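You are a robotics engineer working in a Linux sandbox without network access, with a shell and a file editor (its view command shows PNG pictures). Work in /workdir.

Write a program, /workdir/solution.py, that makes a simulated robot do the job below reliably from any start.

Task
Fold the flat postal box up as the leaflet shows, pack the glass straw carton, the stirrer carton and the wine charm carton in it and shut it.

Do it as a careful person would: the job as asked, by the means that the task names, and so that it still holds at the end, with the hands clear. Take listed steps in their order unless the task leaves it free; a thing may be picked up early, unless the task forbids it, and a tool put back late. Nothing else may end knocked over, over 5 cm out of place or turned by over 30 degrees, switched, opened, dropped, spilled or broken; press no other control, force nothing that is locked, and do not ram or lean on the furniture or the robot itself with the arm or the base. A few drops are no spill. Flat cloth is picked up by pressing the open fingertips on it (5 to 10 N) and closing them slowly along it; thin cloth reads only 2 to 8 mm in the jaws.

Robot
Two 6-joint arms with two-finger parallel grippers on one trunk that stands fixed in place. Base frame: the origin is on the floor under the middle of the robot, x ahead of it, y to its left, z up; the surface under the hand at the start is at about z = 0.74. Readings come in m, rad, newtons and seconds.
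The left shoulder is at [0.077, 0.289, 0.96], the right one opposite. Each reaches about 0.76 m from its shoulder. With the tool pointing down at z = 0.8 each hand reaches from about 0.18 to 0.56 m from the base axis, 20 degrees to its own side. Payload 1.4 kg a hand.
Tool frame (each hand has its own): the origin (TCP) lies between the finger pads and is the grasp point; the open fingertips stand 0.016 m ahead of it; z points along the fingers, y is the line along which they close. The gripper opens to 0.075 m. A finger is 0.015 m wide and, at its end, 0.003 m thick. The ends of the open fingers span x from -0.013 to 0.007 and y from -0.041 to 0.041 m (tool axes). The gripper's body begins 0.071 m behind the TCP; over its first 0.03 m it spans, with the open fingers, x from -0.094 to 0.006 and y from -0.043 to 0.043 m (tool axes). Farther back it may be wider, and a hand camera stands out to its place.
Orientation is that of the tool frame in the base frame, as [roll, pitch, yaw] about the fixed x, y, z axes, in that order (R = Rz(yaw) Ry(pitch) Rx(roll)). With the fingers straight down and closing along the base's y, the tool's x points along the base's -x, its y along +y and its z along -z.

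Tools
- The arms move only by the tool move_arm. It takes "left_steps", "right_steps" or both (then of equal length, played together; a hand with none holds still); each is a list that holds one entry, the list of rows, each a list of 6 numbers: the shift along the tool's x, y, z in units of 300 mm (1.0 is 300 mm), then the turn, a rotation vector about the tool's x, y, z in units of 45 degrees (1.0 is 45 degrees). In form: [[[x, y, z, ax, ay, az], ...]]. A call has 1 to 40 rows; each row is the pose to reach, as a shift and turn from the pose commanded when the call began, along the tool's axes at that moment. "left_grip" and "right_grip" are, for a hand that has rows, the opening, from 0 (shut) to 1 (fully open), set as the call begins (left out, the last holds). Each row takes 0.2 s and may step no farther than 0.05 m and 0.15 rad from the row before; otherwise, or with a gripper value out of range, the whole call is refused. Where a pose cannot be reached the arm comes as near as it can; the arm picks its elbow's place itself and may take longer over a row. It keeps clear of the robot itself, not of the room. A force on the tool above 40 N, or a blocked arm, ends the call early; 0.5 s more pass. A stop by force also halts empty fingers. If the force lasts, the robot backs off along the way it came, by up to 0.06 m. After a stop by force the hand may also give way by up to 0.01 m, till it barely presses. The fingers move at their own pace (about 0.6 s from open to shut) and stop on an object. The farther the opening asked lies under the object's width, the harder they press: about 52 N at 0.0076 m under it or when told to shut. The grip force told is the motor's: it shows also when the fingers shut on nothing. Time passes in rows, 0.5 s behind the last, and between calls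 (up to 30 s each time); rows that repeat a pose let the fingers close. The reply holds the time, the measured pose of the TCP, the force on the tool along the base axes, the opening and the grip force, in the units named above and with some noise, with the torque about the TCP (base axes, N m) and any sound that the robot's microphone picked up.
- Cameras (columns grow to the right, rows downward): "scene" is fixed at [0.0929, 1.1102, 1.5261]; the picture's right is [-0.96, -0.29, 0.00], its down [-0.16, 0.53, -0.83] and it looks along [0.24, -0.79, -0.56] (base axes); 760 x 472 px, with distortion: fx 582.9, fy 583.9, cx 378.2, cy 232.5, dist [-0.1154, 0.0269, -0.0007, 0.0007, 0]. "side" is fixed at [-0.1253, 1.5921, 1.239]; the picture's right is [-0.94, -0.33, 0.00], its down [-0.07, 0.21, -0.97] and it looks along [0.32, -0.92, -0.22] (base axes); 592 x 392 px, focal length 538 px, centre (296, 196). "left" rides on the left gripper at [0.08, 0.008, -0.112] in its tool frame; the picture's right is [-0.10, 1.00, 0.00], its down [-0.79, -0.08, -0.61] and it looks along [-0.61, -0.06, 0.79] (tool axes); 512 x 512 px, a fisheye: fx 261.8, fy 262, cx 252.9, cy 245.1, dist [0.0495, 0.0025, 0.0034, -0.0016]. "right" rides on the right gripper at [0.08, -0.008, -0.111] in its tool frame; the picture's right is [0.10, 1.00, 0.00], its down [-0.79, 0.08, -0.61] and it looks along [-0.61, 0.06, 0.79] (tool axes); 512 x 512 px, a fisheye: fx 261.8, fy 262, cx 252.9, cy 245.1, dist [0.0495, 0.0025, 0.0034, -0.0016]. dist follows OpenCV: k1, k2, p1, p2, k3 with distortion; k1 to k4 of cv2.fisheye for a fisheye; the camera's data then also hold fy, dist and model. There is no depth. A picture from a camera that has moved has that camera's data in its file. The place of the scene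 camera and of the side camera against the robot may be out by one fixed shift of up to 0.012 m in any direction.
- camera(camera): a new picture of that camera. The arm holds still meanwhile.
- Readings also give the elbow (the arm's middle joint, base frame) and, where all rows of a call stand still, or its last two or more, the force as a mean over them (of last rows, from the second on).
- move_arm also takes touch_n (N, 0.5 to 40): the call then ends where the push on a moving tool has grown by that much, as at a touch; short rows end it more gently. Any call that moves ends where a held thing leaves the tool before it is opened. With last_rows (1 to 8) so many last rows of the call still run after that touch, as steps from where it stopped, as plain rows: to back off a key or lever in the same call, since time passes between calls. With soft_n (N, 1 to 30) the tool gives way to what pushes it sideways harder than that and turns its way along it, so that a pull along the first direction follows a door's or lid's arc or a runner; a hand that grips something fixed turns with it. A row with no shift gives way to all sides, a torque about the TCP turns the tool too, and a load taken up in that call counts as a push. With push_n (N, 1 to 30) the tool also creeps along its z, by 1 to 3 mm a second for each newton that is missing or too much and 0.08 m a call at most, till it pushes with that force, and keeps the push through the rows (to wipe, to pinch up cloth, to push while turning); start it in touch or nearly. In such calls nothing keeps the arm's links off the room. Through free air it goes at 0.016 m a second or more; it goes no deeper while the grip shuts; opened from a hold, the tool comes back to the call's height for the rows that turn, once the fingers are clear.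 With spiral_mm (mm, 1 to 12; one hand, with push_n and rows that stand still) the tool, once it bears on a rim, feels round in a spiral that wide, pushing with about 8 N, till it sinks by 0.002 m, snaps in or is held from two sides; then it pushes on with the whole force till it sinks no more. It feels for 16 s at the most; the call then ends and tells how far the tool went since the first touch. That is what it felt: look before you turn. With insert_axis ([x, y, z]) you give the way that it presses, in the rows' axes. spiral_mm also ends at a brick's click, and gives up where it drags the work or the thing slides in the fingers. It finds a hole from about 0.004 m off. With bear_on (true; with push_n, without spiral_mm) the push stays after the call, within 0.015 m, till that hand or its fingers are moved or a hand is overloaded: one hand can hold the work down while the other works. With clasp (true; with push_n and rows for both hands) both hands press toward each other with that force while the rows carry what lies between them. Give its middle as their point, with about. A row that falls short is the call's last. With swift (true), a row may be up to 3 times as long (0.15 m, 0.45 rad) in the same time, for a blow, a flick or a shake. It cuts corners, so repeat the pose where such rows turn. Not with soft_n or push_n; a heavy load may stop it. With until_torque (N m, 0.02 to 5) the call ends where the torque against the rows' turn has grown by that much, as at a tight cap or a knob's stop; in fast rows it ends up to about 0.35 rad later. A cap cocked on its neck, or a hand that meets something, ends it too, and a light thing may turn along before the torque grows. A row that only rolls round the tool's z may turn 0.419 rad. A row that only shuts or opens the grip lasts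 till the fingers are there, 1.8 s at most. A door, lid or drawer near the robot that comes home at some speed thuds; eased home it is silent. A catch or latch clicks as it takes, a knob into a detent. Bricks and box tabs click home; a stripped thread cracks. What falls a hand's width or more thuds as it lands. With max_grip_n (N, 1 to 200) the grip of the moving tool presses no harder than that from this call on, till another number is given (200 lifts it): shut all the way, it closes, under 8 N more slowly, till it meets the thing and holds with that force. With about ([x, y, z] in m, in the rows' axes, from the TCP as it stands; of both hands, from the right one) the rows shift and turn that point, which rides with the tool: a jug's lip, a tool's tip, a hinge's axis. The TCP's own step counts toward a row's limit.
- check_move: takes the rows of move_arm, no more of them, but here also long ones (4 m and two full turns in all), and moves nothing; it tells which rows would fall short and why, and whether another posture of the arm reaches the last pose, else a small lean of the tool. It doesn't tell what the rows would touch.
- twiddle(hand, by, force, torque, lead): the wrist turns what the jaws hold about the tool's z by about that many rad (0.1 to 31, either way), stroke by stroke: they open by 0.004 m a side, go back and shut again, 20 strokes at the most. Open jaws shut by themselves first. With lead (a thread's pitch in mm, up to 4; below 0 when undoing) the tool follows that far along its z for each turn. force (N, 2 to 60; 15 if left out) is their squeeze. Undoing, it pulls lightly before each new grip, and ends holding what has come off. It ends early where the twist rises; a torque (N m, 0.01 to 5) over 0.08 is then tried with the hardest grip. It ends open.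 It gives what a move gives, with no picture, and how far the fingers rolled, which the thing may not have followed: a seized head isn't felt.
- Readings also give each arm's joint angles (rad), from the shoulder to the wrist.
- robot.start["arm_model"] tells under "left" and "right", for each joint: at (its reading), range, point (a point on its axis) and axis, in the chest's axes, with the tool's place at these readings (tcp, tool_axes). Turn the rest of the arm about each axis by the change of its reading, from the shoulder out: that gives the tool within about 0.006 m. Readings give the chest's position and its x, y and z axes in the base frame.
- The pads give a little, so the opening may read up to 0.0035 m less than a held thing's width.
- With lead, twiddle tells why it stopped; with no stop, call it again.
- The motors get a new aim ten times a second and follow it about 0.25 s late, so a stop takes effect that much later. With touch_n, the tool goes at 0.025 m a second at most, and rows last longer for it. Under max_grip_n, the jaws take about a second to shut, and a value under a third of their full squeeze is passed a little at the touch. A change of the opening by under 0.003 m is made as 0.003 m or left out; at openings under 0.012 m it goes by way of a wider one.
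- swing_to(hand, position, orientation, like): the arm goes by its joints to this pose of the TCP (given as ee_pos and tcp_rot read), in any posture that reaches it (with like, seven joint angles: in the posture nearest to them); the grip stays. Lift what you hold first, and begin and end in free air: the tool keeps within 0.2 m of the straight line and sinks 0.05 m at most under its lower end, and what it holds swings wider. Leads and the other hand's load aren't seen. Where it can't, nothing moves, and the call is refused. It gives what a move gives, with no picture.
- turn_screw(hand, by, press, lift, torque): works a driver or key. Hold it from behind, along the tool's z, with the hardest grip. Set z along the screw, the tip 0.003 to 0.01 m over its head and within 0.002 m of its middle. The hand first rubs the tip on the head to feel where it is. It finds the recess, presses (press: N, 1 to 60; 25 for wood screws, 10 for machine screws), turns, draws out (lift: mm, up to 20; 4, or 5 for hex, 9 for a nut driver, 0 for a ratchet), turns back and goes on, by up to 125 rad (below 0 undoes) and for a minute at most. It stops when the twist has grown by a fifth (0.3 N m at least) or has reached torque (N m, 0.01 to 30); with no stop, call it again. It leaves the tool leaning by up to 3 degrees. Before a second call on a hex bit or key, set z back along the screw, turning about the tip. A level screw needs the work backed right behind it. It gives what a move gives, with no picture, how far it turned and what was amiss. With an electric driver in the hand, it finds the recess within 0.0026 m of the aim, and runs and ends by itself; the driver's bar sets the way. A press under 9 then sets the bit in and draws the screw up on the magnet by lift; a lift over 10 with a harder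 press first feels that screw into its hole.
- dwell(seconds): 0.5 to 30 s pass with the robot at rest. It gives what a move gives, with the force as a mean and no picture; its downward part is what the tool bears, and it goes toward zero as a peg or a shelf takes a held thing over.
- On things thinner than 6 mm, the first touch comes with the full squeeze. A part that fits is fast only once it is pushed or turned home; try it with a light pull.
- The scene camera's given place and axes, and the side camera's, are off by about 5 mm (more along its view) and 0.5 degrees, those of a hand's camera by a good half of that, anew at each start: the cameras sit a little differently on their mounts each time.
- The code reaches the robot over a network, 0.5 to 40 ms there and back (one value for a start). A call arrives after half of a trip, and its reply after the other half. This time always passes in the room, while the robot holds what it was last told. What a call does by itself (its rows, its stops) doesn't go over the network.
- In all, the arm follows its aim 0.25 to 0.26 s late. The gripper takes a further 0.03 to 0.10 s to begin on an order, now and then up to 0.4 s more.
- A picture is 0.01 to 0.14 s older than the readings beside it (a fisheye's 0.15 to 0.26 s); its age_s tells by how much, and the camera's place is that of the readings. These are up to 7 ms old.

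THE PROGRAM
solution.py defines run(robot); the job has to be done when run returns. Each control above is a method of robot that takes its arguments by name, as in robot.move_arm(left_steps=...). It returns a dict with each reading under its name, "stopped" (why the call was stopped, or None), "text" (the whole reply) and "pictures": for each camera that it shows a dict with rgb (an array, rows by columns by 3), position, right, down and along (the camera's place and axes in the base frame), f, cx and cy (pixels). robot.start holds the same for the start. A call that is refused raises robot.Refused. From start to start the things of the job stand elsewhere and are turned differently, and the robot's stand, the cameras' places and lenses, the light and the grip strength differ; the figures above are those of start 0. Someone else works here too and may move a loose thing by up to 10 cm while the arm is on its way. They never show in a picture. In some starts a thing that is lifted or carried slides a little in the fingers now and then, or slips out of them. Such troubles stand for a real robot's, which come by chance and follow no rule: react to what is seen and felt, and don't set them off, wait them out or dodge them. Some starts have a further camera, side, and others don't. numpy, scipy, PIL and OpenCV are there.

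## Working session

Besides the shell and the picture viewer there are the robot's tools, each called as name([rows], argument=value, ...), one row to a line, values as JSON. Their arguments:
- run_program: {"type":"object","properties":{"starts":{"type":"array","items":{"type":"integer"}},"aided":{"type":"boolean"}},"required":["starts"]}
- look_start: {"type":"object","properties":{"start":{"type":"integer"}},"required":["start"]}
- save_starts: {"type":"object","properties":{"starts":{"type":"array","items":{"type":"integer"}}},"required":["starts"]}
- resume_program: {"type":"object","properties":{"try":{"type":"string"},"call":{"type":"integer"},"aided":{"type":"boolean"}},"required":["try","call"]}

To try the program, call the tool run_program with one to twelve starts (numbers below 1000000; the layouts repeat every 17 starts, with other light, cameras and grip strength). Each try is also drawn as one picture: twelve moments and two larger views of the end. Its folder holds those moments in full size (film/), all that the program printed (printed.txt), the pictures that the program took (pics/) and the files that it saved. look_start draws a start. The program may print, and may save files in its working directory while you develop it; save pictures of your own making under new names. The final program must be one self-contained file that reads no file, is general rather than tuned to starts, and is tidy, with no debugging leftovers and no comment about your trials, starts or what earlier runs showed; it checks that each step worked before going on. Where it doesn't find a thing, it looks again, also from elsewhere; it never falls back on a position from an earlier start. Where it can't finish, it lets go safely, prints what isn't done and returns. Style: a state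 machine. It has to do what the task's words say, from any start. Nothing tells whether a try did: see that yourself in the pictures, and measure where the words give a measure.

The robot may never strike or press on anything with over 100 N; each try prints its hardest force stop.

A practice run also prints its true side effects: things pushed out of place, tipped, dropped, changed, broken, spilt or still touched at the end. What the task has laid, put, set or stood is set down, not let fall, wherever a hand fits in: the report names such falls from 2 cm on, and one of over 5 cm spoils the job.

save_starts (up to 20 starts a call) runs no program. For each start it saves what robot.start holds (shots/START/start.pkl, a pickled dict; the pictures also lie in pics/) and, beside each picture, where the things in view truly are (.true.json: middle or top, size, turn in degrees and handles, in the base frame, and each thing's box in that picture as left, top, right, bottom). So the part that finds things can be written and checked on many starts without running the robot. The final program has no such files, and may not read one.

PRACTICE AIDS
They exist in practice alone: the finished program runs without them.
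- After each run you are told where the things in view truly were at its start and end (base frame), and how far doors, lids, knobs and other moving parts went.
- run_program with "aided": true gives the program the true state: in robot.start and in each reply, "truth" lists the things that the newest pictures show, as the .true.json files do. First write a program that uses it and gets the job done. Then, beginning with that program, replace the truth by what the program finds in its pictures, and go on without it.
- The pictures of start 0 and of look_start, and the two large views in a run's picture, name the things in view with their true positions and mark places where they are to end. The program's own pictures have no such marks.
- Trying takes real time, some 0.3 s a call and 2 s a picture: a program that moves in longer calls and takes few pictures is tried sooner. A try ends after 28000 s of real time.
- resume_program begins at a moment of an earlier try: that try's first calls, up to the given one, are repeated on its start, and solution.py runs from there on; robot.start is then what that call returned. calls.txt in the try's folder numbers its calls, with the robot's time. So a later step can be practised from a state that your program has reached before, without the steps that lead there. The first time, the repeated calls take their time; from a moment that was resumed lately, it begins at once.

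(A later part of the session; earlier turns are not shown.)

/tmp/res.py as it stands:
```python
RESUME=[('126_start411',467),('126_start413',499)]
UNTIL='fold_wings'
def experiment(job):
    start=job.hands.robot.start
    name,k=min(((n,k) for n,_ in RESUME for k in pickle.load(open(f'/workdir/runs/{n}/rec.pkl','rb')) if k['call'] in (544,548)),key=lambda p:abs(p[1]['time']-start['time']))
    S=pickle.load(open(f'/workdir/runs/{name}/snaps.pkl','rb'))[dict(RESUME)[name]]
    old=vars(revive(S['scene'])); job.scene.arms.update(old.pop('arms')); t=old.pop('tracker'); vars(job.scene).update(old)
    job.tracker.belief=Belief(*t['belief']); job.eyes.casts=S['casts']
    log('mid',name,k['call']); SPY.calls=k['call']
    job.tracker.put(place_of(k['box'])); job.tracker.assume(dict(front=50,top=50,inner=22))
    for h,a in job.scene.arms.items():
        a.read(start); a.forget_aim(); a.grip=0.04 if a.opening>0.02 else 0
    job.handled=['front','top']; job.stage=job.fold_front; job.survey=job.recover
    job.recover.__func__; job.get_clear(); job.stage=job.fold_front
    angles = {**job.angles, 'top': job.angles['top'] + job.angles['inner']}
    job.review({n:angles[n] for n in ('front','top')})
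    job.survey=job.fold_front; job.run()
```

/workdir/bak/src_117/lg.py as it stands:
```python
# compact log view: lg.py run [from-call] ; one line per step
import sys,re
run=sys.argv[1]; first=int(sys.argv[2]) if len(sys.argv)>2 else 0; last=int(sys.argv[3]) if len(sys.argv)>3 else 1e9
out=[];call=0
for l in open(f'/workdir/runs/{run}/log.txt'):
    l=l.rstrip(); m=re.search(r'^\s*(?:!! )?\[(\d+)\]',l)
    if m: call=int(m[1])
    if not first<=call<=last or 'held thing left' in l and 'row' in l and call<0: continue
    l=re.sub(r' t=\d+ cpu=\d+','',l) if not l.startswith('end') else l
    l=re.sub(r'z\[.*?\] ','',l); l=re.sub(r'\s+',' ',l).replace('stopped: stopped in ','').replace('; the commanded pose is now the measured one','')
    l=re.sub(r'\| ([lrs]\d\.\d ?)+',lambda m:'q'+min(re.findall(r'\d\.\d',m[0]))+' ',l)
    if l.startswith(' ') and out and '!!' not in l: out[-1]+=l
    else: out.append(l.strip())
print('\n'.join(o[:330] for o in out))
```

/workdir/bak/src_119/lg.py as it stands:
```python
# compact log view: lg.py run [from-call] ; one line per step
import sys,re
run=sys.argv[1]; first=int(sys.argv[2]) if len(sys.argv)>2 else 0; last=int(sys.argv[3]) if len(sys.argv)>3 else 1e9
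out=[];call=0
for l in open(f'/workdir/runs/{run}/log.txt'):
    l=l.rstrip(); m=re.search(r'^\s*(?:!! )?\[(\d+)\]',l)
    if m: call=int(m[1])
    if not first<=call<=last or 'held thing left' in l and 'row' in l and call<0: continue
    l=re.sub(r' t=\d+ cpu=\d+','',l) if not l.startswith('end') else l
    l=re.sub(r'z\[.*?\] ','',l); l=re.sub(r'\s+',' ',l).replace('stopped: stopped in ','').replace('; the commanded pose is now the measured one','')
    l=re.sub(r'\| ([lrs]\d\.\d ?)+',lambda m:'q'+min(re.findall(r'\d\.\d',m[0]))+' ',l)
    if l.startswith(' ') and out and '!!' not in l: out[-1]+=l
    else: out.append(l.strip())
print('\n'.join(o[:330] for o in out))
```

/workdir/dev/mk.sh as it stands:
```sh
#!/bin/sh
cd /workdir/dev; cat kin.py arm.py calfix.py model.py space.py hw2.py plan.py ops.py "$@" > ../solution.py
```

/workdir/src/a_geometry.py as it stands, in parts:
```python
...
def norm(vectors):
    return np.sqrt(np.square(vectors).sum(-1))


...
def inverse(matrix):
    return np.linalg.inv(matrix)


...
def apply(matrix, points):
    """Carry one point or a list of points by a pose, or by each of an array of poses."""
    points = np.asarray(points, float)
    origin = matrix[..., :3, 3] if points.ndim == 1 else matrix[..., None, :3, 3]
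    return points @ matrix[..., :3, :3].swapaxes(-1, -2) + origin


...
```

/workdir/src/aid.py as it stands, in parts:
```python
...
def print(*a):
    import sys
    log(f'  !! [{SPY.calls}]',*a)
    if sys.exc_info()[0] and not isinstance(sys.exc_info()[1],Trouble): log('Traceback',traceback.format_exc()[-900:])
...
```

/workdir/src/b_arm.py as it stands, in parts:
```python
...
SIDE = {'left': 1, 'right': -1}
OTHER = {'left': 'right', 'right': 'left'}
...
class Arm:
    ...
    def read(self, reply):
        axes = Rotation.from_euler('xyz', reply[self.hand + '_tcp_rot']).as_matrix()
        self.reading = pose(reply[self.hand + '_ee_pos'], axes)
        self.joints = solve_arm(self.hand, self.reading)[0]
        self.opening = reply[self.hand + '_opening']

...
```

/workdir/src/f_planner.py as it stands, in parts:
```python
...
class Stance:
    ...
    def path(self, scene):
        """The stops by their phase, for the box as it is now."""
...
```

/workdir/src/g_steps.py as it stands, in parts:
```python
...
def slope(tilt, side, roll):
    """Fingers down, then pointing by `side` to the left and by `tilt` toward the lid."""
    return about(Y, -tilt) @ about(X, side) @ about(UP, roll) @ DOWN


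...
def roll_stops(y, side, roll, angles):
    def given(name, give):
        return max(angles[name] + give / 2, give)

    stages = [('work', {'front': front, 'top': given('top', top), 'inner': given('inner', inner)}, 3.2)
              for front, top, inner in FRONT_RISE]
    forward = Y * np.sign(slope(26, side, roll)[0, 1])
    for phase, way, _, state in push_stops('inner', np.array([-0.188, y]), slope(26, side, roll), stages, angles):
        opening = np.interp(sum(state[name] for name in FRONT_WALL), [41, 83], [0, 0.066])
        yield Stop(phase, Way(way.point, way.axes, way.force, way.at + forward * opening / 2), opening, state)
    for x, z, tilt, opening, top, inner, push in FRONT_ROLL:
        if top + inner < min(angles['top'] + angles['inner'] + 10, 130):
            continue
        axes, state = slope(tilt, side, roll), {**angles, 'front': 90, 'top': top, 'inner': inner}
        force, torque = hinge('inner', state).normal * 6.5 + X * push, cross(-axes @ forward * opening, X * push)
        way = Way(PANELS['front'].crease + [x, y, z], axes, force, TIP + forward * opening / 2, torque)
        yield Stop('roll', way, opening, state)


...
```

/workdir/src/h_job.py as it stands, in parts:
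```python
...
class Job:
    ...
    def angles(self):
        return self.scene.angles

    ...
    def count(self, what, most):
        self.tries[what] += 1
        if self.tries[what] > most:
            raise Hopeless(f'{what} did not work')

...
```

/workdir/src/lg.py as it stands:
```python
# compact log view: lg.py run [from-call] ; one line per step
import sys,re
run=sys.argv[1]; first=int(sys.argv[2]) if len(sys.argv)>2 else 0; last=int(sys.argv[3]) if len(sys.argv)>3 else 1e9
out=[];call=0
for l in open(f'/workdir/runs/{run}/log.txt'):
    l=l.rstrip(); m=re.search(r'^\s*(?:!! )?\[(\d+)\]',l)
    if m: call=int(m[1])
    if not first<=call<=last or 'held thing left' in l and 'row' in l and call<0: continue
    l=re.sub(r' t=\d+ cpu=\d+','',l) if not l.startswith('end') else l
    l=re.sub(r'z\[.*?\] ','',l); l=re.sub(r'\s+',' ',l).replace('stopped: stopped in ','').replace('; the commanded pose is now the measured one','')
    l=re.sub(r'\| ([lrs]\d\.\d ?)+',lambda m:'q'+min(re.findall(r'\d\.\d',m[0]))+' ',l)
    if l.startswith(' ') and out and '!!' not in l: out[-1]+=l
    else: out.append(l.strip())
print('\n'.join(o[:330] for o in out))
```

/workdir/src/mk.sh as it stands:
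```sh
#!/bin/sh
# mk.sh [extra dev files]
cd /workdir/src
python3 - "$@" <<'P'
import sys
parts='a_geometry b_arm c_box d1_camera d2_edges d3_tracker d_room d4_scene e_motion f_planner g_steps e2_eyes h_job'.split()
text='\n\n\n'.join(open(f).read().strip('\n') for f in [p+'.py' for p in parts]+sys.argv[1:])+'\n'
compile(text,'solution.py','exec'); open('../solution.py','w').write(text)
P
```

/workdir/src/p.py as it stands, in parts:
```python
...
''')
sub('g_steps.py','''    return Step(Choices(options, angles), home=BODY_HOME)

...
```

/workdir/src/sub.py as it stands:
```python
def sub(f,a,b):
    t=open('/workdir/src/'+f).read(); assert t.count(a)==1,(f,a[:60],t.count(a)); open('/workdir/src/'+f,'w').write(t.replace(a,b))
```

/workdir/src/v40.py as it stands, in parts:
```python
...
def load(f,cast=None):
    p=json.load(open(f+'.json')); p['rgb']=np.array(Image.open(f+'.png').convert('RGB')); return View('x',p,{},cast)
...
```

```bash
cd /workdir/src; cat > /tmp/e1.py <<'E'
from sub import sub
sub('g_steps.py',"""            continue
        axes, state = slope(tilt, side, roll), {**angles, 'front': 90""","""            continue
        if angles['top'] > 30 and z > 0.03:     # creased card gives early, so the front wall still leans outward
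            opening, push = min(opening + 0.014, 0.07), 0
        axes, state = slope(tilt, side, roll), {**angles, 'front': 90""")
E
PYTHONPATH=. python3 /tmp/e1.py; ./mk.sh truth.py aid.py /tmp/res.py
```

```text
(no output)
```

resume_program(try="126_start413", call=544, aided=true)

```text
start 413: the program ran to its end; ended at 1895 s after 363 calls; force stops 1, the hardest at 40 N; side effects: none; picture: runs/130_start413/film.png
truly, at the start (base frame, m): flat postal box middle [0.387, 0.286, 0.741], turned 26.0 degrees; glass straw carton middle [0.244, -0.133, 0.753], turned 90.0 degrees; flat postal box inside top [0.386, 0.287, 0.743], turned 26.0 degrees; stirrer carton middle [0.319, -0.137, 0.753], turned 87.0 degrees; wine charm carton middle [0.392, -0.142, 0.754], turned 84.0 degrees; flat postal box left side middle [0.272, 0.229, 0.741], turned to 0.0 degrees (shut 90.0, open 0.0); white order tray middle [0.319, -0.137, 0.746], turned 87.0 degrees; flat postal box left front ear middle [0.317, 0.137, 0.741], turned to -0.0 degrees (shut 90.0, open 0.0); flat postal box front wall middle [0.433, 0.193, 0.741], turned to -0.0 degrees (shut 90.0, open 0.0); flat postal box left back ear middle [0.227, 0.322, 0.741], turned to 0.0 degrees (shut 90.0, open 0.0); flat postal box wall top middle [0.446, 0.166, 0.741], turned to -0.0 degrees (shut 90.0, open 0.0); flat postal box back wall middle [0.342, 0.379, 0.741], turned to -0.0 degrees (shut 90.0, open 0.0); flat postal box inner wall middle [0.459, 0.14, 0.741], turned to 0.0 degrees (shut 90.0, open 0.0); flat postal box right side middle [0.502, 0.342, 0.741], turned to 0.0 degrees (shut 90.0, open 0.0); flat postal box left lid wing middle [0.192, 0.418, 0.741], turned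 to 0.0 degrees (shut 90.0, open 0.0); flat postal box right front ear middle [0.547, 0.25, 0.741], turned to -0.0 degrees (shut 90.0, open 0.0)
truly, at the end (base frame, m): flat postal box middle [0.456, -0.184, 0.761], turned -79.0 degrees; glass straw carton middle [0.244, -0.133, 0.753], turned 90.0 degrees; flat postal box inside top [0.457, -0.184, 0.762], turned -79.0 degrees; stirrer carton middle [0.319, -0.137, 0.753], turned 87.0 degrees; wine charm carton middle [0.392, -0.142, 0.754], turned 84.0 degrees; flat postal box inner wall middle [0.374, -0.202, 0.831], turned to 76.2 degrees (shut 90.0, open 0.0); flat postal box wall top middle [0.352, -0.206, 0.816], turned to 19.0 degrees (shut 90.0, open 0.0); flat postal box front wall middle [0.367, -0.203, 0.791], turned to 51.4 degrees (shut 90.0, open 0.0); flat postal box left front ear middle [0.373, -0.128, 0.796], turned to 89.5 degrees (shut 90.0, open 0.0); flat postal box right side middle [0.478, -0.284, 0.784], turned to 89.6 degrees (shut 90.0, open 0.0); flat postal box left side middle [0.439, -0.085, 0.79], turned to 90.1 degrees (shut 90.0, open 0.0); white order tray middle [0.319, -0.137, 0.746], turned 87.0 degrees; flat postal box right back ear middle [0.541, -0.242, 0.778], turned to 94.9 degrees (shut 90.0, open 0.0); flat postal box left back ear middle [0.514, -0.1, 0.782], turned to 94.1 degrees (shut 90.0, open 0.0); flat postal box back wall middle [0.557, -0.164, 0.752], turned to 1.7 degrees (shut 90.0, open 0.0); yellow t-shirt middle [0.58, -0.378, 0.772], its own corners (two of the hem, then the upper outer ends) [[0.575, -0.299, 0.741], [0.583, -0.371, 0.741], [0.481, -0.427, 0.741], [0.656, -0.323, 0.741]], the middle of its top edge [0.557, -0.462, 0.745], 20% lying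 open
truly, parts that move: flat postal box left side turns from 90 (shut) to 0 (open) degrees: 0 at the start, 0 to 92.1 on the way, 90.1 at the end; flat postal box left front ear turns from 90 (shut) to 0 (open) degrees: -0 at the start, -0 to 124.6 on the way, 89.5 at the end; flat postal box front wall turns from 90 (shut) to 0 (open) degrees: -0 at the start, -0 to 91.3 on the way, 51.4 at the end; flat postal box left back ear turns from 90 (shut) to 0 (open) degrees: 0 at the start, 0 to 95.3 on the way, 94.1 at the end; flat postal box wall top turns from 90 (shut) to 0 (open) degrees: -0 at the start, -10.2 to 98 on the way, 19 at the end; flat postal box back wall turns from 90 (shut) to 0 (open) degrees: -0 at the start, -0 to 1.7 on the way, 1.7 at the end; flat postal box inner wall turns from 90 (shut) to 0 (open) degrees: 0 at the start, 0 to 130.7 on the way, 76.2 at the end; flat postal box right side turns from 90 (shut) to 0 (open) degrees: 0 at the start, 0 to 91.8 on the way, 89.6 at the end
```

```bash
cd /workdir/src; R=$(ls ../runs | sort -n | tail -1); python3 lg.py $R; python3 tr.py $R 570 610 front,top,inner right | cut -c1-130
```

```text
[0] left hand out of reach: row 1 (row 1: the arm would meet the other arm; short by 0.023 m and 0.087 rad)
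resume ('126_start413', 499)
mid 126_start413 544 [545] left hand out of reach: row 1 (row 1: the arm would meet the other arm; short by 0.011 m and 0.017 rad) [546] left hand out of reach: row 1 (row 1: the arm would meet the other arm; short by 0.024 m and 0.017 rad) -> ^90 ^98 | front 48/52 top 67/58 q0.3 err 7 -2 0.2
[563] rolling the front wall [571] view 4 right does not fit [574] search True l0.5 s1.0 r0.4 l0.3 err 5 -1 0.5 [588] row 4 (right hand): the held thing left the tool [594] row 2 (right hand): the held thing left the tool [600] row 1 (right hand): the held thing left the tool plan 1.3 r at [ 0.41 0.19 79.44] -> ^90 ^101 ^89 ^97 
[625] rolling the front wall [667] row 8 (right hand): the force on the tool passed its limit at 40 N (the readings are from after the
!! [667] In state fold_front: stopped in row 8 (right hand): the force on the tool passed its limit at 40 N (the readings are from after the stop).
[670] seating the front wall [676] view 13 left does not fit [679] search False l0.4 r0.6 err -55 383 68.2
!! [679] In state latch_front: the box is not where it was. [685] search False err -55 383 68.2 [691] search False err -55 383 68.2 [697] search True s1.0 err -7 -2 -1.1 [700] view 25 right does not fit [703] search False err -7 -2 -1.1
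!! [703] In state recover: the box is not where it was. [709] search False err -7 -2 -1.1 [715] search False err -7 -2 -1.1 [721] search True s1.0 err 29 -13 0.0 [724] view 37 right does not fit [727] search False err 29 -13 0.0
!! [727] In state recover: the box is not where it was. [733] search False err 29 -13 0.0 [739] search False err 29 -13 0.0 [745] search True s0.9 err 3 -21 -0.4 [748] view 49 right does not fit [751] search False err 3 -21 -0.4
!! [751] In state recover: the box is not where it was. [757] search False err 3 -21 -0.4 [763] search False err 3 -21 -0.4 [769] search True s1.0 err 3 -22 -0.0 [772] view 61 right does not fit [775] search False err 3 -22 -0.0
!! [775] In state recover: the box is not where it was. [781] search False err 3 -22 -0.0 [787] search False err 3 -22 -0.0 [793] search True s0.9 err 26 -8 -0.4 [796] view 73 right does not fit [799] search False err 26 -8 -0.4
!! [799] In state recover: the box is not where it was. [805] search False err 26 -8 -0.4 [811] search False err 26 -8 -0.4 [817] search False err 26 -8 -0.4
!! [817] In state recover: the box is not to be seen. [823] search False err 26 -8 -0.4 [829] search False err 26 -8 -0.4 [835] search True s0.9 err 20 -20 0.0 [838] view 94 right does not fit [841] search False err 20 -20 0.0
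!! [841] In state recover: the box is not where it was. [847] search True s0.7 l0.5 err 11 -5 -0.5 [850] view 100 right does not fit [853] search True s0.6 l0.5 err 10 -5 -0.7
[853] seating the front wall
[853] sliding the box [857] view 103 right does not fit [860] search False err 10 -5 -0.7
!! [860] In state latch_front: the box is not where it was. [869] search False err 10 -5 -0.7 [875] search True s0.5 r0.4 err 11 6 -1.2 [878] view 112 right does not fit [881] search False err 11 6 -1.2
!! [881] In state recover: the box is not where it was. [887] search False err 11 6 -1.2 [893] search False err 11 6 -1.2 [899] search True s1.0 err -5 -2 -1.0 [902] view 124 right does not fit [905] search False err -5 -2 -1.0
!! [905] In state recover: the box is not where it was.
!! [907] Not done: its tabs are not home; the lid's wings are not folded; the back wall is not raised; the lid's flap is not folded; the cartons are not all packed; the lid is not shut.
end [907] t=1895 cpu=512 side_l=90 ear_lf=90 front=51 ear_lb=94 top=19 back=2 inner=76 side_r=90 wing_l=1 ear_rf=89 ear_rb=95 lid=1
570 dw 52 58 25 box(0.3,5.7,-0.4) | r [-88.9 25. 133.9] e[-0.2 2.3 -3.3] F[0. 0. 0.] o65.7 
572 dw 52 58 25 box(0.3,5.7,-0.4) 
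575 mo 52 58 25 box(-0.3,4.8,-0.5) | r [-92.8 25. 84.1] e[ 0.3 1.4 -1.2] F[0. 0. 0.] o65.7 
576 mo 54 60 25 box(-0.3,4.8,-0.5) | r [-83.3 25. 72.5] e[-1.4 0.6 -1.1] F[0. 0. 0.] o65.7 
577 mo 55 67 26 box(-0.3,4.8,-0.5) | r [-81.6 25. 66.9] e[1.6 0.6 0.8] F[ 0.9 -0. -1.3] o65.7 
578 mo 61 76 29 box(-0.3,4.8,-0.5) | r [-68.1 25. 67.1] e[-2.4 1. -5.3] F[ 1.2 0. -3. ] o65.7 
579 mo 70 80 30 box(-0.3,4.6,-0.5) | r [-55. 25. 65.1] e[-5.9 0.7 -7.7] F[ 0.6 -0. -3.1] o65.7 
580 mo 82 81 31 box(-0.3,4.6,-0.5) | r [-42.2 25. 59.7] e[-7.7 0.9 -7. ] F[-0.1 0. -3.2] o65.7 
581 mo 83 79 33 box(-0.3,4.6,-0.5) | r [-32.7 25. 50.8] e[nan nan nan] F[-0.8 -0. -3.1] o65.7 
582 mo 83 78 35 box(-0.3,4.6,-0.5) | r [-31.1 25. 47.5] e[-9.5 -1.7 1.2] F[-2. 0. -6.2] o66.0 
583 mo 83 76 37 box(-0.3,4.6,-0.5) | r [-24.5 26.2 46.7] e[-14.4 -2.7 1.6] F[-2. 0. -6.2] o65.7 
584 mo 84 76 39 box(-0.3,4.6,-0.5) | r [-19. 27.2 46.2] e[nan nan nan] F[-2. 0. -6.2] o65.7 
585 mo 84 74 43 box(-0.3,4.6,-0.5) | r [-18.1 28.5 35.8] e[-17.7 -6.4 8.8] F[-3.6 0. -5.4] o60.6 
586 mo 84 72 45 box(-0.3,4.6,-0.5) | r [-16.3 30.6 30.1] e[-16.7 -9.1 13.5] F[-3.6 0. -5.4] o60.6 
587 mo 84 70 50 box(-0.3,4.6,-0.5) | r [-16.3 33. 25.2] e[nan nan nan] F[-3.6 0. -5.4] o60.6 
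588 mo 88 92 47 box(-2.0,2.9,-0.3) | r [-35.6 33. 10.1] e[-2. -9.8 9.7] F[ 4.3 -0. -4.5] o43.2 
589 mo 88 92 46 box(-1.3,4.4,-0.5) | r [-35.6 33. 10.1] e[ 0.9 -3.4 6.7] F[ 4.3 -0. -4.5] o43.5 
590 mo 88 92 46 box(-1.3,4.4,-0.5) | r [-35.6 31.5 15. ] e[ 1.4 -1.6 1. ] F[ 4.3 -0. -4.5] o43.2 
591 mo 88 92 46 box(-1.3,4.4,-0.5) | r [-35.6 28.6 21. ] e[ 1.7 0.8 -5.4] F[ 4.3 -0. -4.5] o43.2 
592 mo 88 92 46 box(-1.3,4.4,-0.5) | r [-35.6 25.5 27.3] e[ 1.9 3.8 -11.6] F[ 4.3 -0. -4.5] o43.2 
593 mo 88 92 46 box(-1.3,4.4,-0.5) | r [-35.6 22.4 33.5] e[nan nan nan] F[ 4.3 -0. -4.5] o43.5 
594 mo 88 94 51 box(-2.9,4.3,-0.3) | r [-38.1 19.5 28.4] e[ -2.8 7. -15.3] F[ 3.9 0. -4. ] o38.7 
595 mo 89 95 50 box(-2.5,4.4,-0.5) | r [-38.1 19.5 28.4] e[nan nan nan] F[ 3.9 0. -4. ] o39.0 
596 mo 88 95 50 box(-2.5,4.4,-0.5) | r [-78.1 25. 7. ] e[-2.2 0.7 5.3] F[ 0. 0. -3.] o39.0 
597 mo 88 95 50 box(-2.3,4.4,-0.5) 
598 mo 88 95 50 box(-2.1,4.5,-0.5) 
599 sw 88 95 50 box(-2.1,4.5,-0.5) 
600 mo 89 97 58 box(5.3,6.6,1.6) | r [-78.1 25. 7. ] e[5.6 1.5 5.4] F[ 0. 0. -3.] o30.0 
601 mo 89 97 58 box(5.5,6.7,1.8) | r [-78.1 25. 7. ] e[nan nan nan] F[ 0. 0. -3.] o29.7 
602 mo 89 90 73 box(8.4,7.4,2.4) | r [-78.1 25. 7. ] e[nan nan nan] F[ 0. 0. -3.] o22.2 
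603 mo 89 75 96 box(11.9,6.0,1.6) | r [-78.1 25. 7. ] e[13.1 -0.2 5.7] F[ 0. 0. -3.] o15.6 
604 mo 89 73 99 box(7.1,6.0,1.6) | r [-83.1 25. 7. ] e[12.9 -1.1 5.9] F[ 0. 0. -3.] o14.7 
605 mo 89 73 99 box(6.9,6.0,1.6) | r [-83.1 25. 7. ] e[11.2 -4.3 5.8] F[ 0. 0. -3.] o15.0 
606 mo 89 73 99 box(7.2,5.5,0.5) | r [-70.4 23.8 13. ] e[1.3 0.5 2.7] F[0. 0. 0.] o15.0 
607 mo 89 73 99 box(7.2,5.5,0.5) | r [-70.4 23.8 13. ] e[ 4. -1.2 7.9] F[0. 0. 0.] o14.7 
608 mo 89 73 100 box(6.9,5.6,0.2) | r [-70.4 23.8 13. ] e[-1.8 3.2 -2.9] F[ 0. 0. -18.] o15.0 
609 mo 89 73 100 box(6.8,6.2,0.2) | r [-69.9 25.2 15.4] e[ 0.8 0.4 -0.4] F[0. 0. 0.] o14.7 
610 mo 86 70 72 box(-0.1,6.2,0.5) | r [-69.9 25.2 15.4] e[ 2. 2.6 -0.3] F[0. 0. 0.] o49.8 
```

```bash
cd /workdir/src; cat > t48.py <<'E'
exec(open('/workdir/src/ld.py').read())
for d in sorted(glob.glob('/workdir/runs/1[123]*')):
    name=d.split('/')[-1]
    if not os.path.exists(d+'/rec.pkl') or int(name[:3])<117 or len(name.split('_')[0])!=3: continue
    R=pickle.load(open(d+'/rec.pkl','rb')); last=-99
    for i,k in enumerate(R):
        for h in SIDE:
            w=k['ways'][h]; p=apply(inverse(k['box']),w['point'])
            if abs(p[0]+0.0781)<1e-4 and abs(p[2]-0.007)<1e-4 and norm(k['ways'][OTHER[h]]['force'])<1 and k['r'][h+'_opening']<0.034 and i>last+15:
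                last=i
                print(name[-12:],' '.join('%.0f/%.0f:%.1f%s'%(q['angles'].get('top',-1),q['angles'].get('inner',-1),q['r'][h+'_opening']*1e3,'C'*str(q['r'].get('heard','')).count('click')) for q in R[i:i+9]))
E
python3 t48.py; python3 tr.py 130_start413 610 670 front,top,inner right | cut -c1-120 | awk 'NR<4 || NR>12'
```

```text
117_start43 98/59:29.6 71/102:20.4 71/102:20.4 70/108:11.6 70/108:11.6 71/109:8.8 70/107:13.9 70/107:13.9 70/107:13.9
117_start44 97/59:29.7 97/59:29.5 86/79:22.3 72/100:14.9 70/109:10.0 70/109:13.9 70/109:13.9 71/109:9.2 82/98:9.2CC
117_start45 97/58:30.8 86/79:22.4 71/102:14.0 70/109:10.0 70/109:14.0 70/109:14.0 70/109:10.0 69/109:10.4 69/109:10.2
117_start46 97/58:30.4 72/101:19.8 72/101:19.8 70/104:13.4 74/106:8.8 79/100:13.9 80/100:13.8 80/100:9.0CC 80/100:9.1
118_start47 97/58:30.9 85/80:22.2 71/102:14.1 72/108:9.0 80/99:13.8CC 80/99:13.8 81/99:9.0 81/99:9.0 81/99:9.0
118_start48 98/57:30.5 71/104:20.5 71/104:20.5 71/104:20.5 70/104:13.2 71/109:8.6 78/101:13.5 78/101:13.5 78/101:13.5
118_start49 98/59:29.2 70/105:20.4 70/105:20.4 70/105:20.4 70/110:8.9 71/109:8.5 78/101:13.7 78/101:13.7 79/101:8.9
118_start50 97/58:30.8 83/83:20.9 71/102:14.1 70/108:10.3 70/108:13.4 70/108:13.2 71/109:9.0 80/100:9.0CC 80/100:9.0
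118_start51 98/58:30.3 87/77:22.8 72/101:14.7 70/108:10.2 70/108:13.2 70/108:13.2 70/110:9.0 75/105:9.0 76/104:9.0
118_start52 97/59:30.0 86/78:22.5 72/102:14.3 70/108:10.5 70/108:13.5 70/108:13.5 70/108:10.5 70/108:10.5 69/109:10.3
118_start53 98/59:29.5 98/59:29.5 85/81:22.0 71/103:13.7 70/109:10.1 70/109:14.0 70/109:14.0 70/110:9.0 81/100:9.4CC
118_start54 98/57:31.0 87/77:22.7 72/100:14.7 70/108:10.7 70/108:13.4 70/108:13.4 71/109:9.0 80/100:9.1CC 80/100:9.1
119_start55 98/57:30.8 84/81:21.7 71/103:14.1 70/109:9.9 69/109:13.9 70/109:13.9 71/109:8.9 79/101:8.9 80/100:8.9CC
119_start56 98/59:29.7 98/59:29.7 86/79:22.1 71/104:13.3 70/108:10.1 70/109:13.1 70/108:13.1 71/109:9.0 80/100:9.2CC
119_start57 97/59:29.9 85/80:21.8 71/103:13.9 70/108:10.5 70/108:13.3 70/108:13.3 70/108:10.2 70/109:10.5 70/109:10.5
119_start59 98/58:30.0 85/80:22.0 73/100:15.2 70/108:10.6 70/108:13.7 70/108:13.7 71/109:8.7 81/100:9.1CC 81/100:9.1
119_start67 98/59:29.4 98/59:29.4 84/81:21.8 71/103:13.8 71/109:8.6 80/99:13.8 80/99:13.8CC 81/99:9.0 81/99:9.0
119_start84 97/57:31.2 86/78:22.8 72/100:14.8 70/106:12.2 70/107:13.3 70/107:12.9 70/109:9.9 70/109:9.9 70/110:9.1
119_start88 97/58:31.2 83/82:21.4 71/102:14.1 72/108:8.8 70/107:13.9 70/107:13.9 70/109:10.2 69/109:10.2 69/109:10.2
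124_start84 81/98:30.4 82/98:20.5 82/98:11.8 82/99:8.7 81/98:13.7 81/98:13.7 82/99:9.1 82/99:9.1 82/99:9.1
125_start329 98/59:29.4 98/59:29.4 86/79:22.1 71/102:13.8 70/109:9.9 70/109:13.8 70/109:13.8 71/109:9.0 80/100:9.2CC
125_start330 98/59:29.4 98/59:29.2 83/83:21.3 71/104:13.5 71/109:8.6 80/99:13.8 80/99:13.8 81/99:8.9CC 81/99:8.9
125_start339 98/57:31.0 86/79:22.6 71/103:13.7 69/111:8.6 70/109:14.2 70/108:14.0 71/109:9.0 81/100:9.4CC 81/100:9.1
125_start343 96/59:30.7 86/79:22.3 71/102:14.2 72/108:8.9 79/100:13.9 80/99:13.9 81/99:8.9CC 81/99:8.9 81/99:8.9
125_start350 98/58:30.4 84/82:21.4 72/102:14.4 70/108:10.4 70/108:13.6 70/108:13.6 71/109:9.0 82/98:9.2CC 82/98:9.2
125_start360 97/58:31.0 86/79:22.5 72/102:14.5 70/108:10.0 70/109:13.0 70/109:13.0 71/109:9.0 78/102:9.0 79/101:9.0
125_start364 98/58:30.4 84/82:21.2 71/104:13.6 70/108:10.0 70/109:13.2 70/108:13.2 70/109:10.0 70/109:10.4 71/110:8.8
125_start71 98/59:29.5 86/79:22.4 71/103:13.8 72/109:8.7 70/109:13.7 70/109:13.8 70/109:9.9 74/107:9.0 75/105:9.0
126_start408 98/58:29.9 98/58:29.9 85/79:22.4 71/103:13.8 71/109:8.8 80/99:13.8 80/99:13.8CC 81/100:9.1 84/97:9.1
126_start409 97/59:30.2 71/103:19.7 71/103:19.7 70/107:11.9 70/107:11.9 70/108:10.1 70/109:13.2 70/109:13.1 69/109:9.9
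126_start410 98/58:30.8 85/79:22.0 72/102:14.4 70/109:10.3 70/109:14.1 70/109:14.1 71/109:8.7 81/99:9.1CC 81/99:9.1
126_start412 98/59:29.5 98/59:29.4 83/84:21.0 70/104:13.2 72/108:8.7 79/100:13.8 80/99:13.7 81/100:8.9CC 81/99:8.9
126_start414 98/58:30.8 84/82:21.2 71/103:13.6 70/109:10.0 70/109:13.2 70/109:12.8 71/110:8.8 72/108:8.8 73/107:8.8
126_start415 98/58:30.5 86/78:22.6 71/103:13.9 73/108:8.6 80/99:13.7 80/99:13.7 81/99:8.9CC 81/99:8.9 81/99:8.9
127_start411 97/58:30.8 87/78:22.6 72/100:14.8 70/108:10.5 70/108:13.7 70/108:13.3 71/109:9.0 77/103:9.0 78/102:9.0
128_start413 78/27:30.3 76/25:20.4 66/25:10.8 66/25:9.3 63/25:13.5 63/24:13.8 58/19:2.7 54/29:3.6 56/28:3.0
128_start413 49/22:29.7 49/22:19.8 49/22:11.7 49/22:0.0 49/22:14.1 49/22:14.1 49/22:0.0 49/22:0.0 49/22:0.0
129_start413 84/70:30.3 81/85:19.8 83/83:20.1 74/97:15.0 73/99:14.1 80/99:14.1CC 80/99:13.8 81/99:9.0 81/99:9.0
130_start413 97/58:30.0 97/58:29.7 90/73:22.2 75/96:15.6 73/99:14.7 73/99:15.0 73/99:15.0 73/99:14.7 73/100:15.0
130_start413 -5/117:31.8 -10/122:30.0 -4/123:27.0 -9/130:22.8 -8/131:22.2 3/122:23.1 46/124:15.6 49/125:12.6 43/108:34.8
610 mo 86 70 72 box(-0.1,6.2,0.5) | r [-69.9 25.2 15.4] e[ 2. 2.6 -0.3] F[0. 0. 0.] o49.8 
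611 mo 80 59 64 box(-17.1,8.1,0.6) | r [-69.9 25.2 100.4] e[nan nan nan] F[0. 0. 0.] o50.4 
612 mo 52 57 58 box(-5.0,9.7,-0.7) | r [-95. 40.4 124.1] e[-0.9 -0.3 0.5] F[0. 0. 0.] o74.4 
626 mo 52 57 58 box(-0.9,5.2,-0.3) | r [-422.3 -49.4 290. ] e[-0.7 -1.7 1.1] F[0. 0. 0.] o74.4 
627 mo 52 57 58 box(-0.9,5.2,-0.3) 
628 mo 52 57 58 box(-0.9,5.2,-0.3) 
629 dw 52 57 58 box(-0.9,5.2,-0.3) 
631 mo 52 57 58 box(-0.9,5.1,-0.3) 
632 mo 52 57 58 box(-0.9,5.1,-0.3) | r [-422.3 -49.7 290. ] e[nan nan nan] F[0. 0. 0.] o65.4 
633 mo 52 57 58 box(-1.1,5.0,-0.1) | r [-69.2 25. 131.4] e[-0.7 0. -1.8] F[0. 0. 0.] o65.4 
634 dw 52 57 58 box(-1.1,5.0,-0.1) 
636 mo 52 57 58 box(-0.7,5.0,-0.2) | r [-79.3 25. 80.7] e[-2.9 -1.7 -0.8] F[0. 0. 0.] o65.4 
637 mo 52 57 58 box(-0.7,5.0,-0.2) | r [-72.8 25. 67.2] e[-1.1 2.2 -1. ] F[0. 0. 0.] o65.4 
638 mo 56 60 59 box(-0.7,5.0,-0.2) | r [-65.7 25. 61.8] e[-1.9 1.8 -3. ] F[ 0.6 -0. -2.9] o65.4 
639 mo 65 58 60 box(-0.7,5.0,-0.2) | r [-53.5 25. 59.4] e[-5.4 1.8 -2. ] F[ 0.1 0. -3.2] o65.4 
640 mo 75 58 56 box(-0.7,5.0,-0.2) | r [-41.9 25. 53.7] e[-4.1 0.3 2.1] F[-0.6 0. -3.1] o65.4 
641 mo 78 55 56 box(-0.7,4.8,-0.3) | r [-33.8 25. 44.8] e[nan nan nan] F[-1.3 -0. -2.9] o65.7 
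642 mo 78 55 57 box(-0.7,4.8,-0.3) | r [-33.1 25. 36.5] e[-3.8 -3.8 17. ] F[-3.6 0. -5.4] o60.6 
643 mo 79 54 58 box(-0.7,4.8,-0.3) | r [-30.5 27.7 24.6] e[-4.6 -6.6 28.8] F[-3.6 0. -5.4] o60.6 
644 mo 80 51 60 box(-0.7,4.6,-0.3) | r [-29.1 30.4 12.8] e[-4.9 -9.3 39.9] F[-3.6 0. -5.4] o60.6 
645 mo 81 50 60 box(-0.7,4.6,-0.3) | r [-28.4 33. 11.5] e[ -5. -11.7 40.9] F[-3.6 0. -5.4] o60.6 
646 mo 82 50 60 box(-0.5,4.7,-0.4) | r [-28.2 33. 11.5] e[nan nan nan] F[-3.6 0. -5.4] o60.6 
647 mo 88 14 95 box(-0.3,4.7,-0.4) | r [-35.6 33. -0.5] e[ 1.7 -7.8 49. ] F[ 4.3 -0. -4.5] o46.5 
648 mo 89 14 95 box(-0.2,4.5,-0.4) | r [-35.6 32.9 -0.5] e[ 2. -8.1 49. ] F[ 4.3 -0. -4.5] o46.8 
649 mo 89 14 94 box(-0.2,4.5,-0.4) 
650 mo 90 14 94 box(-0.2,4.5,-0.4) | r [-35.6 33. -0.5] e[ 2.3 -8.1 48.8] F[ 4.3 -0. -4.5] o46.5 
651 mo 90 14 94 box(-0.2,4.3,-0.3) | r [-35.6 33. -0.5] e[nan nan nan] F[ 4.3 -0. -4.5] o46.2 
652 mo 91 10 98 box(0.0,4.4,-0.3) | r [-38.1 33. -11.5] e[ 3.9 -9.4 58.8] F[ 3.9 -0. -4. ] o45.0 
653 mo 91 10 98 box(0.2,4.4,-0.3) | r [-38.1 33. -11.5] e[ 4.3 -8.5 58.8] F[ 3.9 -0. -4. ] o45.3 
654 mo 91 10 98 box(0.2,4.4,-0.3) 
655 mo 91 10 98 box(0.2,4.4,-0.3) 
656 mo 91 10 98 box(0.2,4.4,-0.3) | r [-38.1 33. -11.5] e[nan nan nan] F[ 3.9 -0. -4. ] o45.0 
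657 mo 91 11 98 box(0.2,4.4,-0.3) | r [-78.1 25. 7. ] e[ 5.3 0.2 40. ] F[ 0. 0. -3.] o44.4 
658 mo 91 13 96 box(0.5,3.9,-0.3) | r [-78.1 25. 7. ] e[ 5. 0.1 39.9] F[ 0. 0. -3.] o43.8 
659 mo 90 22 88 box(6.1,-2.2,0.2) | r [-78.1 25. 7. ] e[nan nan nan] F[ 0. 0. -3.] o42.6 
660 mo 91 10 101 box(13.5,-5.9,0.4) | r [-78.1 25. 7. ] e[nan nan nan] F[ 0. 0. -3.] o35.4 
661 mo 91 -5 117 box(14.0,-6.2,0.3) | r [-78.1 25. 7. ] e[nan nan nan] F[ 0. 0. -3.] o31.8 
662 mo 91 -10 122 box(14.0,-6.4,0.3) | r [-78.1 25. 7. ] e[ 24.2 -10.9 41.4] F[ 0. 0. -3.] o30.0 
663 mo 90 -4 123 box(9.0,-6.4,0.3) | r [-83.1 25. 7. ] e[ 21.7 -11.1 40.7] F[ 0. 0. -3.] o27.0 
664 mo 91 -9 130 box(9.1,-6.6,0.2) | r [-83.1 25. 7. ] e[ 20.7 -10.6 40.5] F[ 0. 0. -3.] o22.8 
665 mo 91 -8 131 box(26.5,-17.8,0.2) | r [-62.4 14.3 13. ] e[ 17.1 -11.1 34.3] F[0. 0. 0.] o22.2 
666 mo 90 3 122 box(26.5,-17.8,0.2) | r [-62.4 14.3 13. ] e[ 18.8 -12.8 39.8] F[0. 0. 0.] o23.1 
667 mo 90 46 124 box(22.9,-20.7,0.7) | r [-62.4 14.3 13. ] e[nan nan nan] F[ 0. 0. -18.] o15.6 
668 mo 90 49 125 box(21.3,-18.3,0.5) | r [-45.2 7.3 21.3] e[-3.5 0.9 -1.9] F[0. 0. 0.] o12.6 
669 mo 88 43 108 box(17.7,-17.8,-0.1) | r [-45.2 7.3 21.3] e[-1.2 0.8 -0.2] F[0. 0. 0.] o34.8 
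670 mo 86 38 103 box(3.5,-4.2,-0.4) | r [-46.9 18.4 107.7] e[ -5.5 7.7 -15.3] F[0. 0. 0.] o35.1 
```

```bash
cd /workdir/src; ls; cat mk.sh; wc -l *.py
```

```text
a_geometry.py
aid.py
aid_old.py
b_arm.py
c_box.py
cv.py
d1_camera.py
d2_edges.py
d3_tracker.py
d4_scene.py
d_room.py
e2_eyes.py
e_motion.py
f_planner.py
forces.py
g_steps.py
h_job.py
ld.py
lg.py
mk.sh
mont.py
odd.py
off.py
p.py
rec.py
rp.py
stub.py
sub.py
t0.py
t1.py
t10.py
t11.py
t12.py
t13.py
t14.py
t15.py
t16.py
t17.py
t18.py
t19.py
t2.py
t20.py
t21.py
t22.py
t23.py
t24.py
t25.py
t26.py
t27.py
t28.py
t29.py
t3.py
t30.py
t4.py
t40.py
t41.py
t42.py
t43.py
t44b.py
t45.py
t46.py
t47.py
t48.py
t5.py
t6.py
t7.py
t8.py
t9.py
tab.py
tr.py
truth.py
v1.py
v10.py
v11.py
v12.py
v13.py
v14.py
v15.py
v16.py
v17.py
v18.py
v2.py
v20.py
v21.py
v22.py
v23.py
v24.py
v25.py
v26.py
v27.py
v28.py
v29.py
v3.py
v30.py
v31.py
v31.sh
v32.py
v33.py
v34.py
v35.py
v36.py
v37.py
v38.py
v39.py
v4.py
v40.py
v41.py
v42.py
v43.py
v44.py
v45.py
v46.py
v47.py
v48.py
v49.py
v5.py
v50.py
v51.py
v52.py
v53.py
v54.py
v55.py
v56.py
v57.py
v6.py
v7.py
v8.py
v9.py
variants.py
voff.py
x.py
#!/bin/sh
# mk.sh [extra dev files]
cd /workdir/src
python3 - "$@" <<'P'
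import sys
parts='a_geometry b_arm c_box d1_camera d2_edges d3_tracker d_room d4_scene e_motion f_planner g_steps e2_eyes h_job'.split()
text='\n\n\n'.join(open(f).read().strip('\n') for f in [p+'.py' for p in parts]+sys.argv[1:])+'\n'
compile(text,'solution.py','exec'); open('../solution.py','w').write(text)
P
   132 a_geometry.py
   117 aid.py
    78 aid_old.py
   248 b_arm.py
   101 c_box.py
    11 cv.py
   161 d1_camera.py
   156 d2_edges.py
   289 d3_tracker.py
   174 d4_scene.py
    59 d_room.py
   201 e2_eyes.py
   236 e_motion.py
   231 f_planner.py
     6 forces.py
   447 g_steps.py
   557 h_job.py
    30 ld.py
    14 lg.py
     8 mont.py
    10 odd.py
    13 off.py
    39 p.py
    10 rec.py
    30 rp.py
    21 stub.py
     2 sub.py
    16 t0.py
    20 t1.py
    15 t10.py
    12 t11.py
    17 t12.py
     8 t13.py
    19 t14.py
    12 t15.py
    17 t16.py
    22 t17.py
     6 t18.py
    10 t19.py
    11 t2.py
    32 t20.py
    12 t21.py
     5 t22.py
     9 t23.py
    11 t24.py
    21 t25.py
    11 t26.py
    17 t27.py
     7 t28.py
     7 t29.py
     9 t3.py
    15 t30.py
    16 t4.py
    11 t40.py
    15 t41.py
    15 t42.py
     9 t43.py
    18 t44b.py
    25 t45.py
     7 t46.py
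    22 t47.py
    11 t48.py
     9 t5.py
    22 t6.py
    11 t7.py
     8 t8.py
    14 t9.py
     6 tab.py
    20 tr.py
    19 truth.py
     3 v1.py
     5 v10.py
    37 v11.py
     6 v12.py
     8 v13.py
    11 v14.py
    12 v15.py
     8 v16.py
    12 v17.py
    19 v18.py
     7 v2.py
     9 v20.py
    13 v21.py
    12 v22.py
    11 v23.py
    23 v24.py
    14 v25.py
    22 v26.py
    15 v27.py
    13 v28.py
    23 v29.py
    12 v3.py
    23 v30.py
    38 v31.py
    12 v32.py
    13 v33.py
     9 v34.py
    18 v35.py
    23 v36.py
     4 v37.py
    23 v38.py
     9 v39.py
    22 v4.py
    17 v40.py
    16 v41.py
    20 v42.py
    15 v43.py
    14 v44.py
    17 v45.py
    31 v46.py
    15 v47.py
    31 v48.py
    26 v49.py
    34 v5.py
    15 v50.py
    13 v51.py
    30 v52.py
    15 v53.py
     6 v54.py
    26 v55.py
    21 v56.py
    16 v57.py
    22 v6.py
     8 v7.py
    12 v8.py
     7 v9.py
     5 variants.py
    40 voff.py
     8 x.py
  4949 total
```

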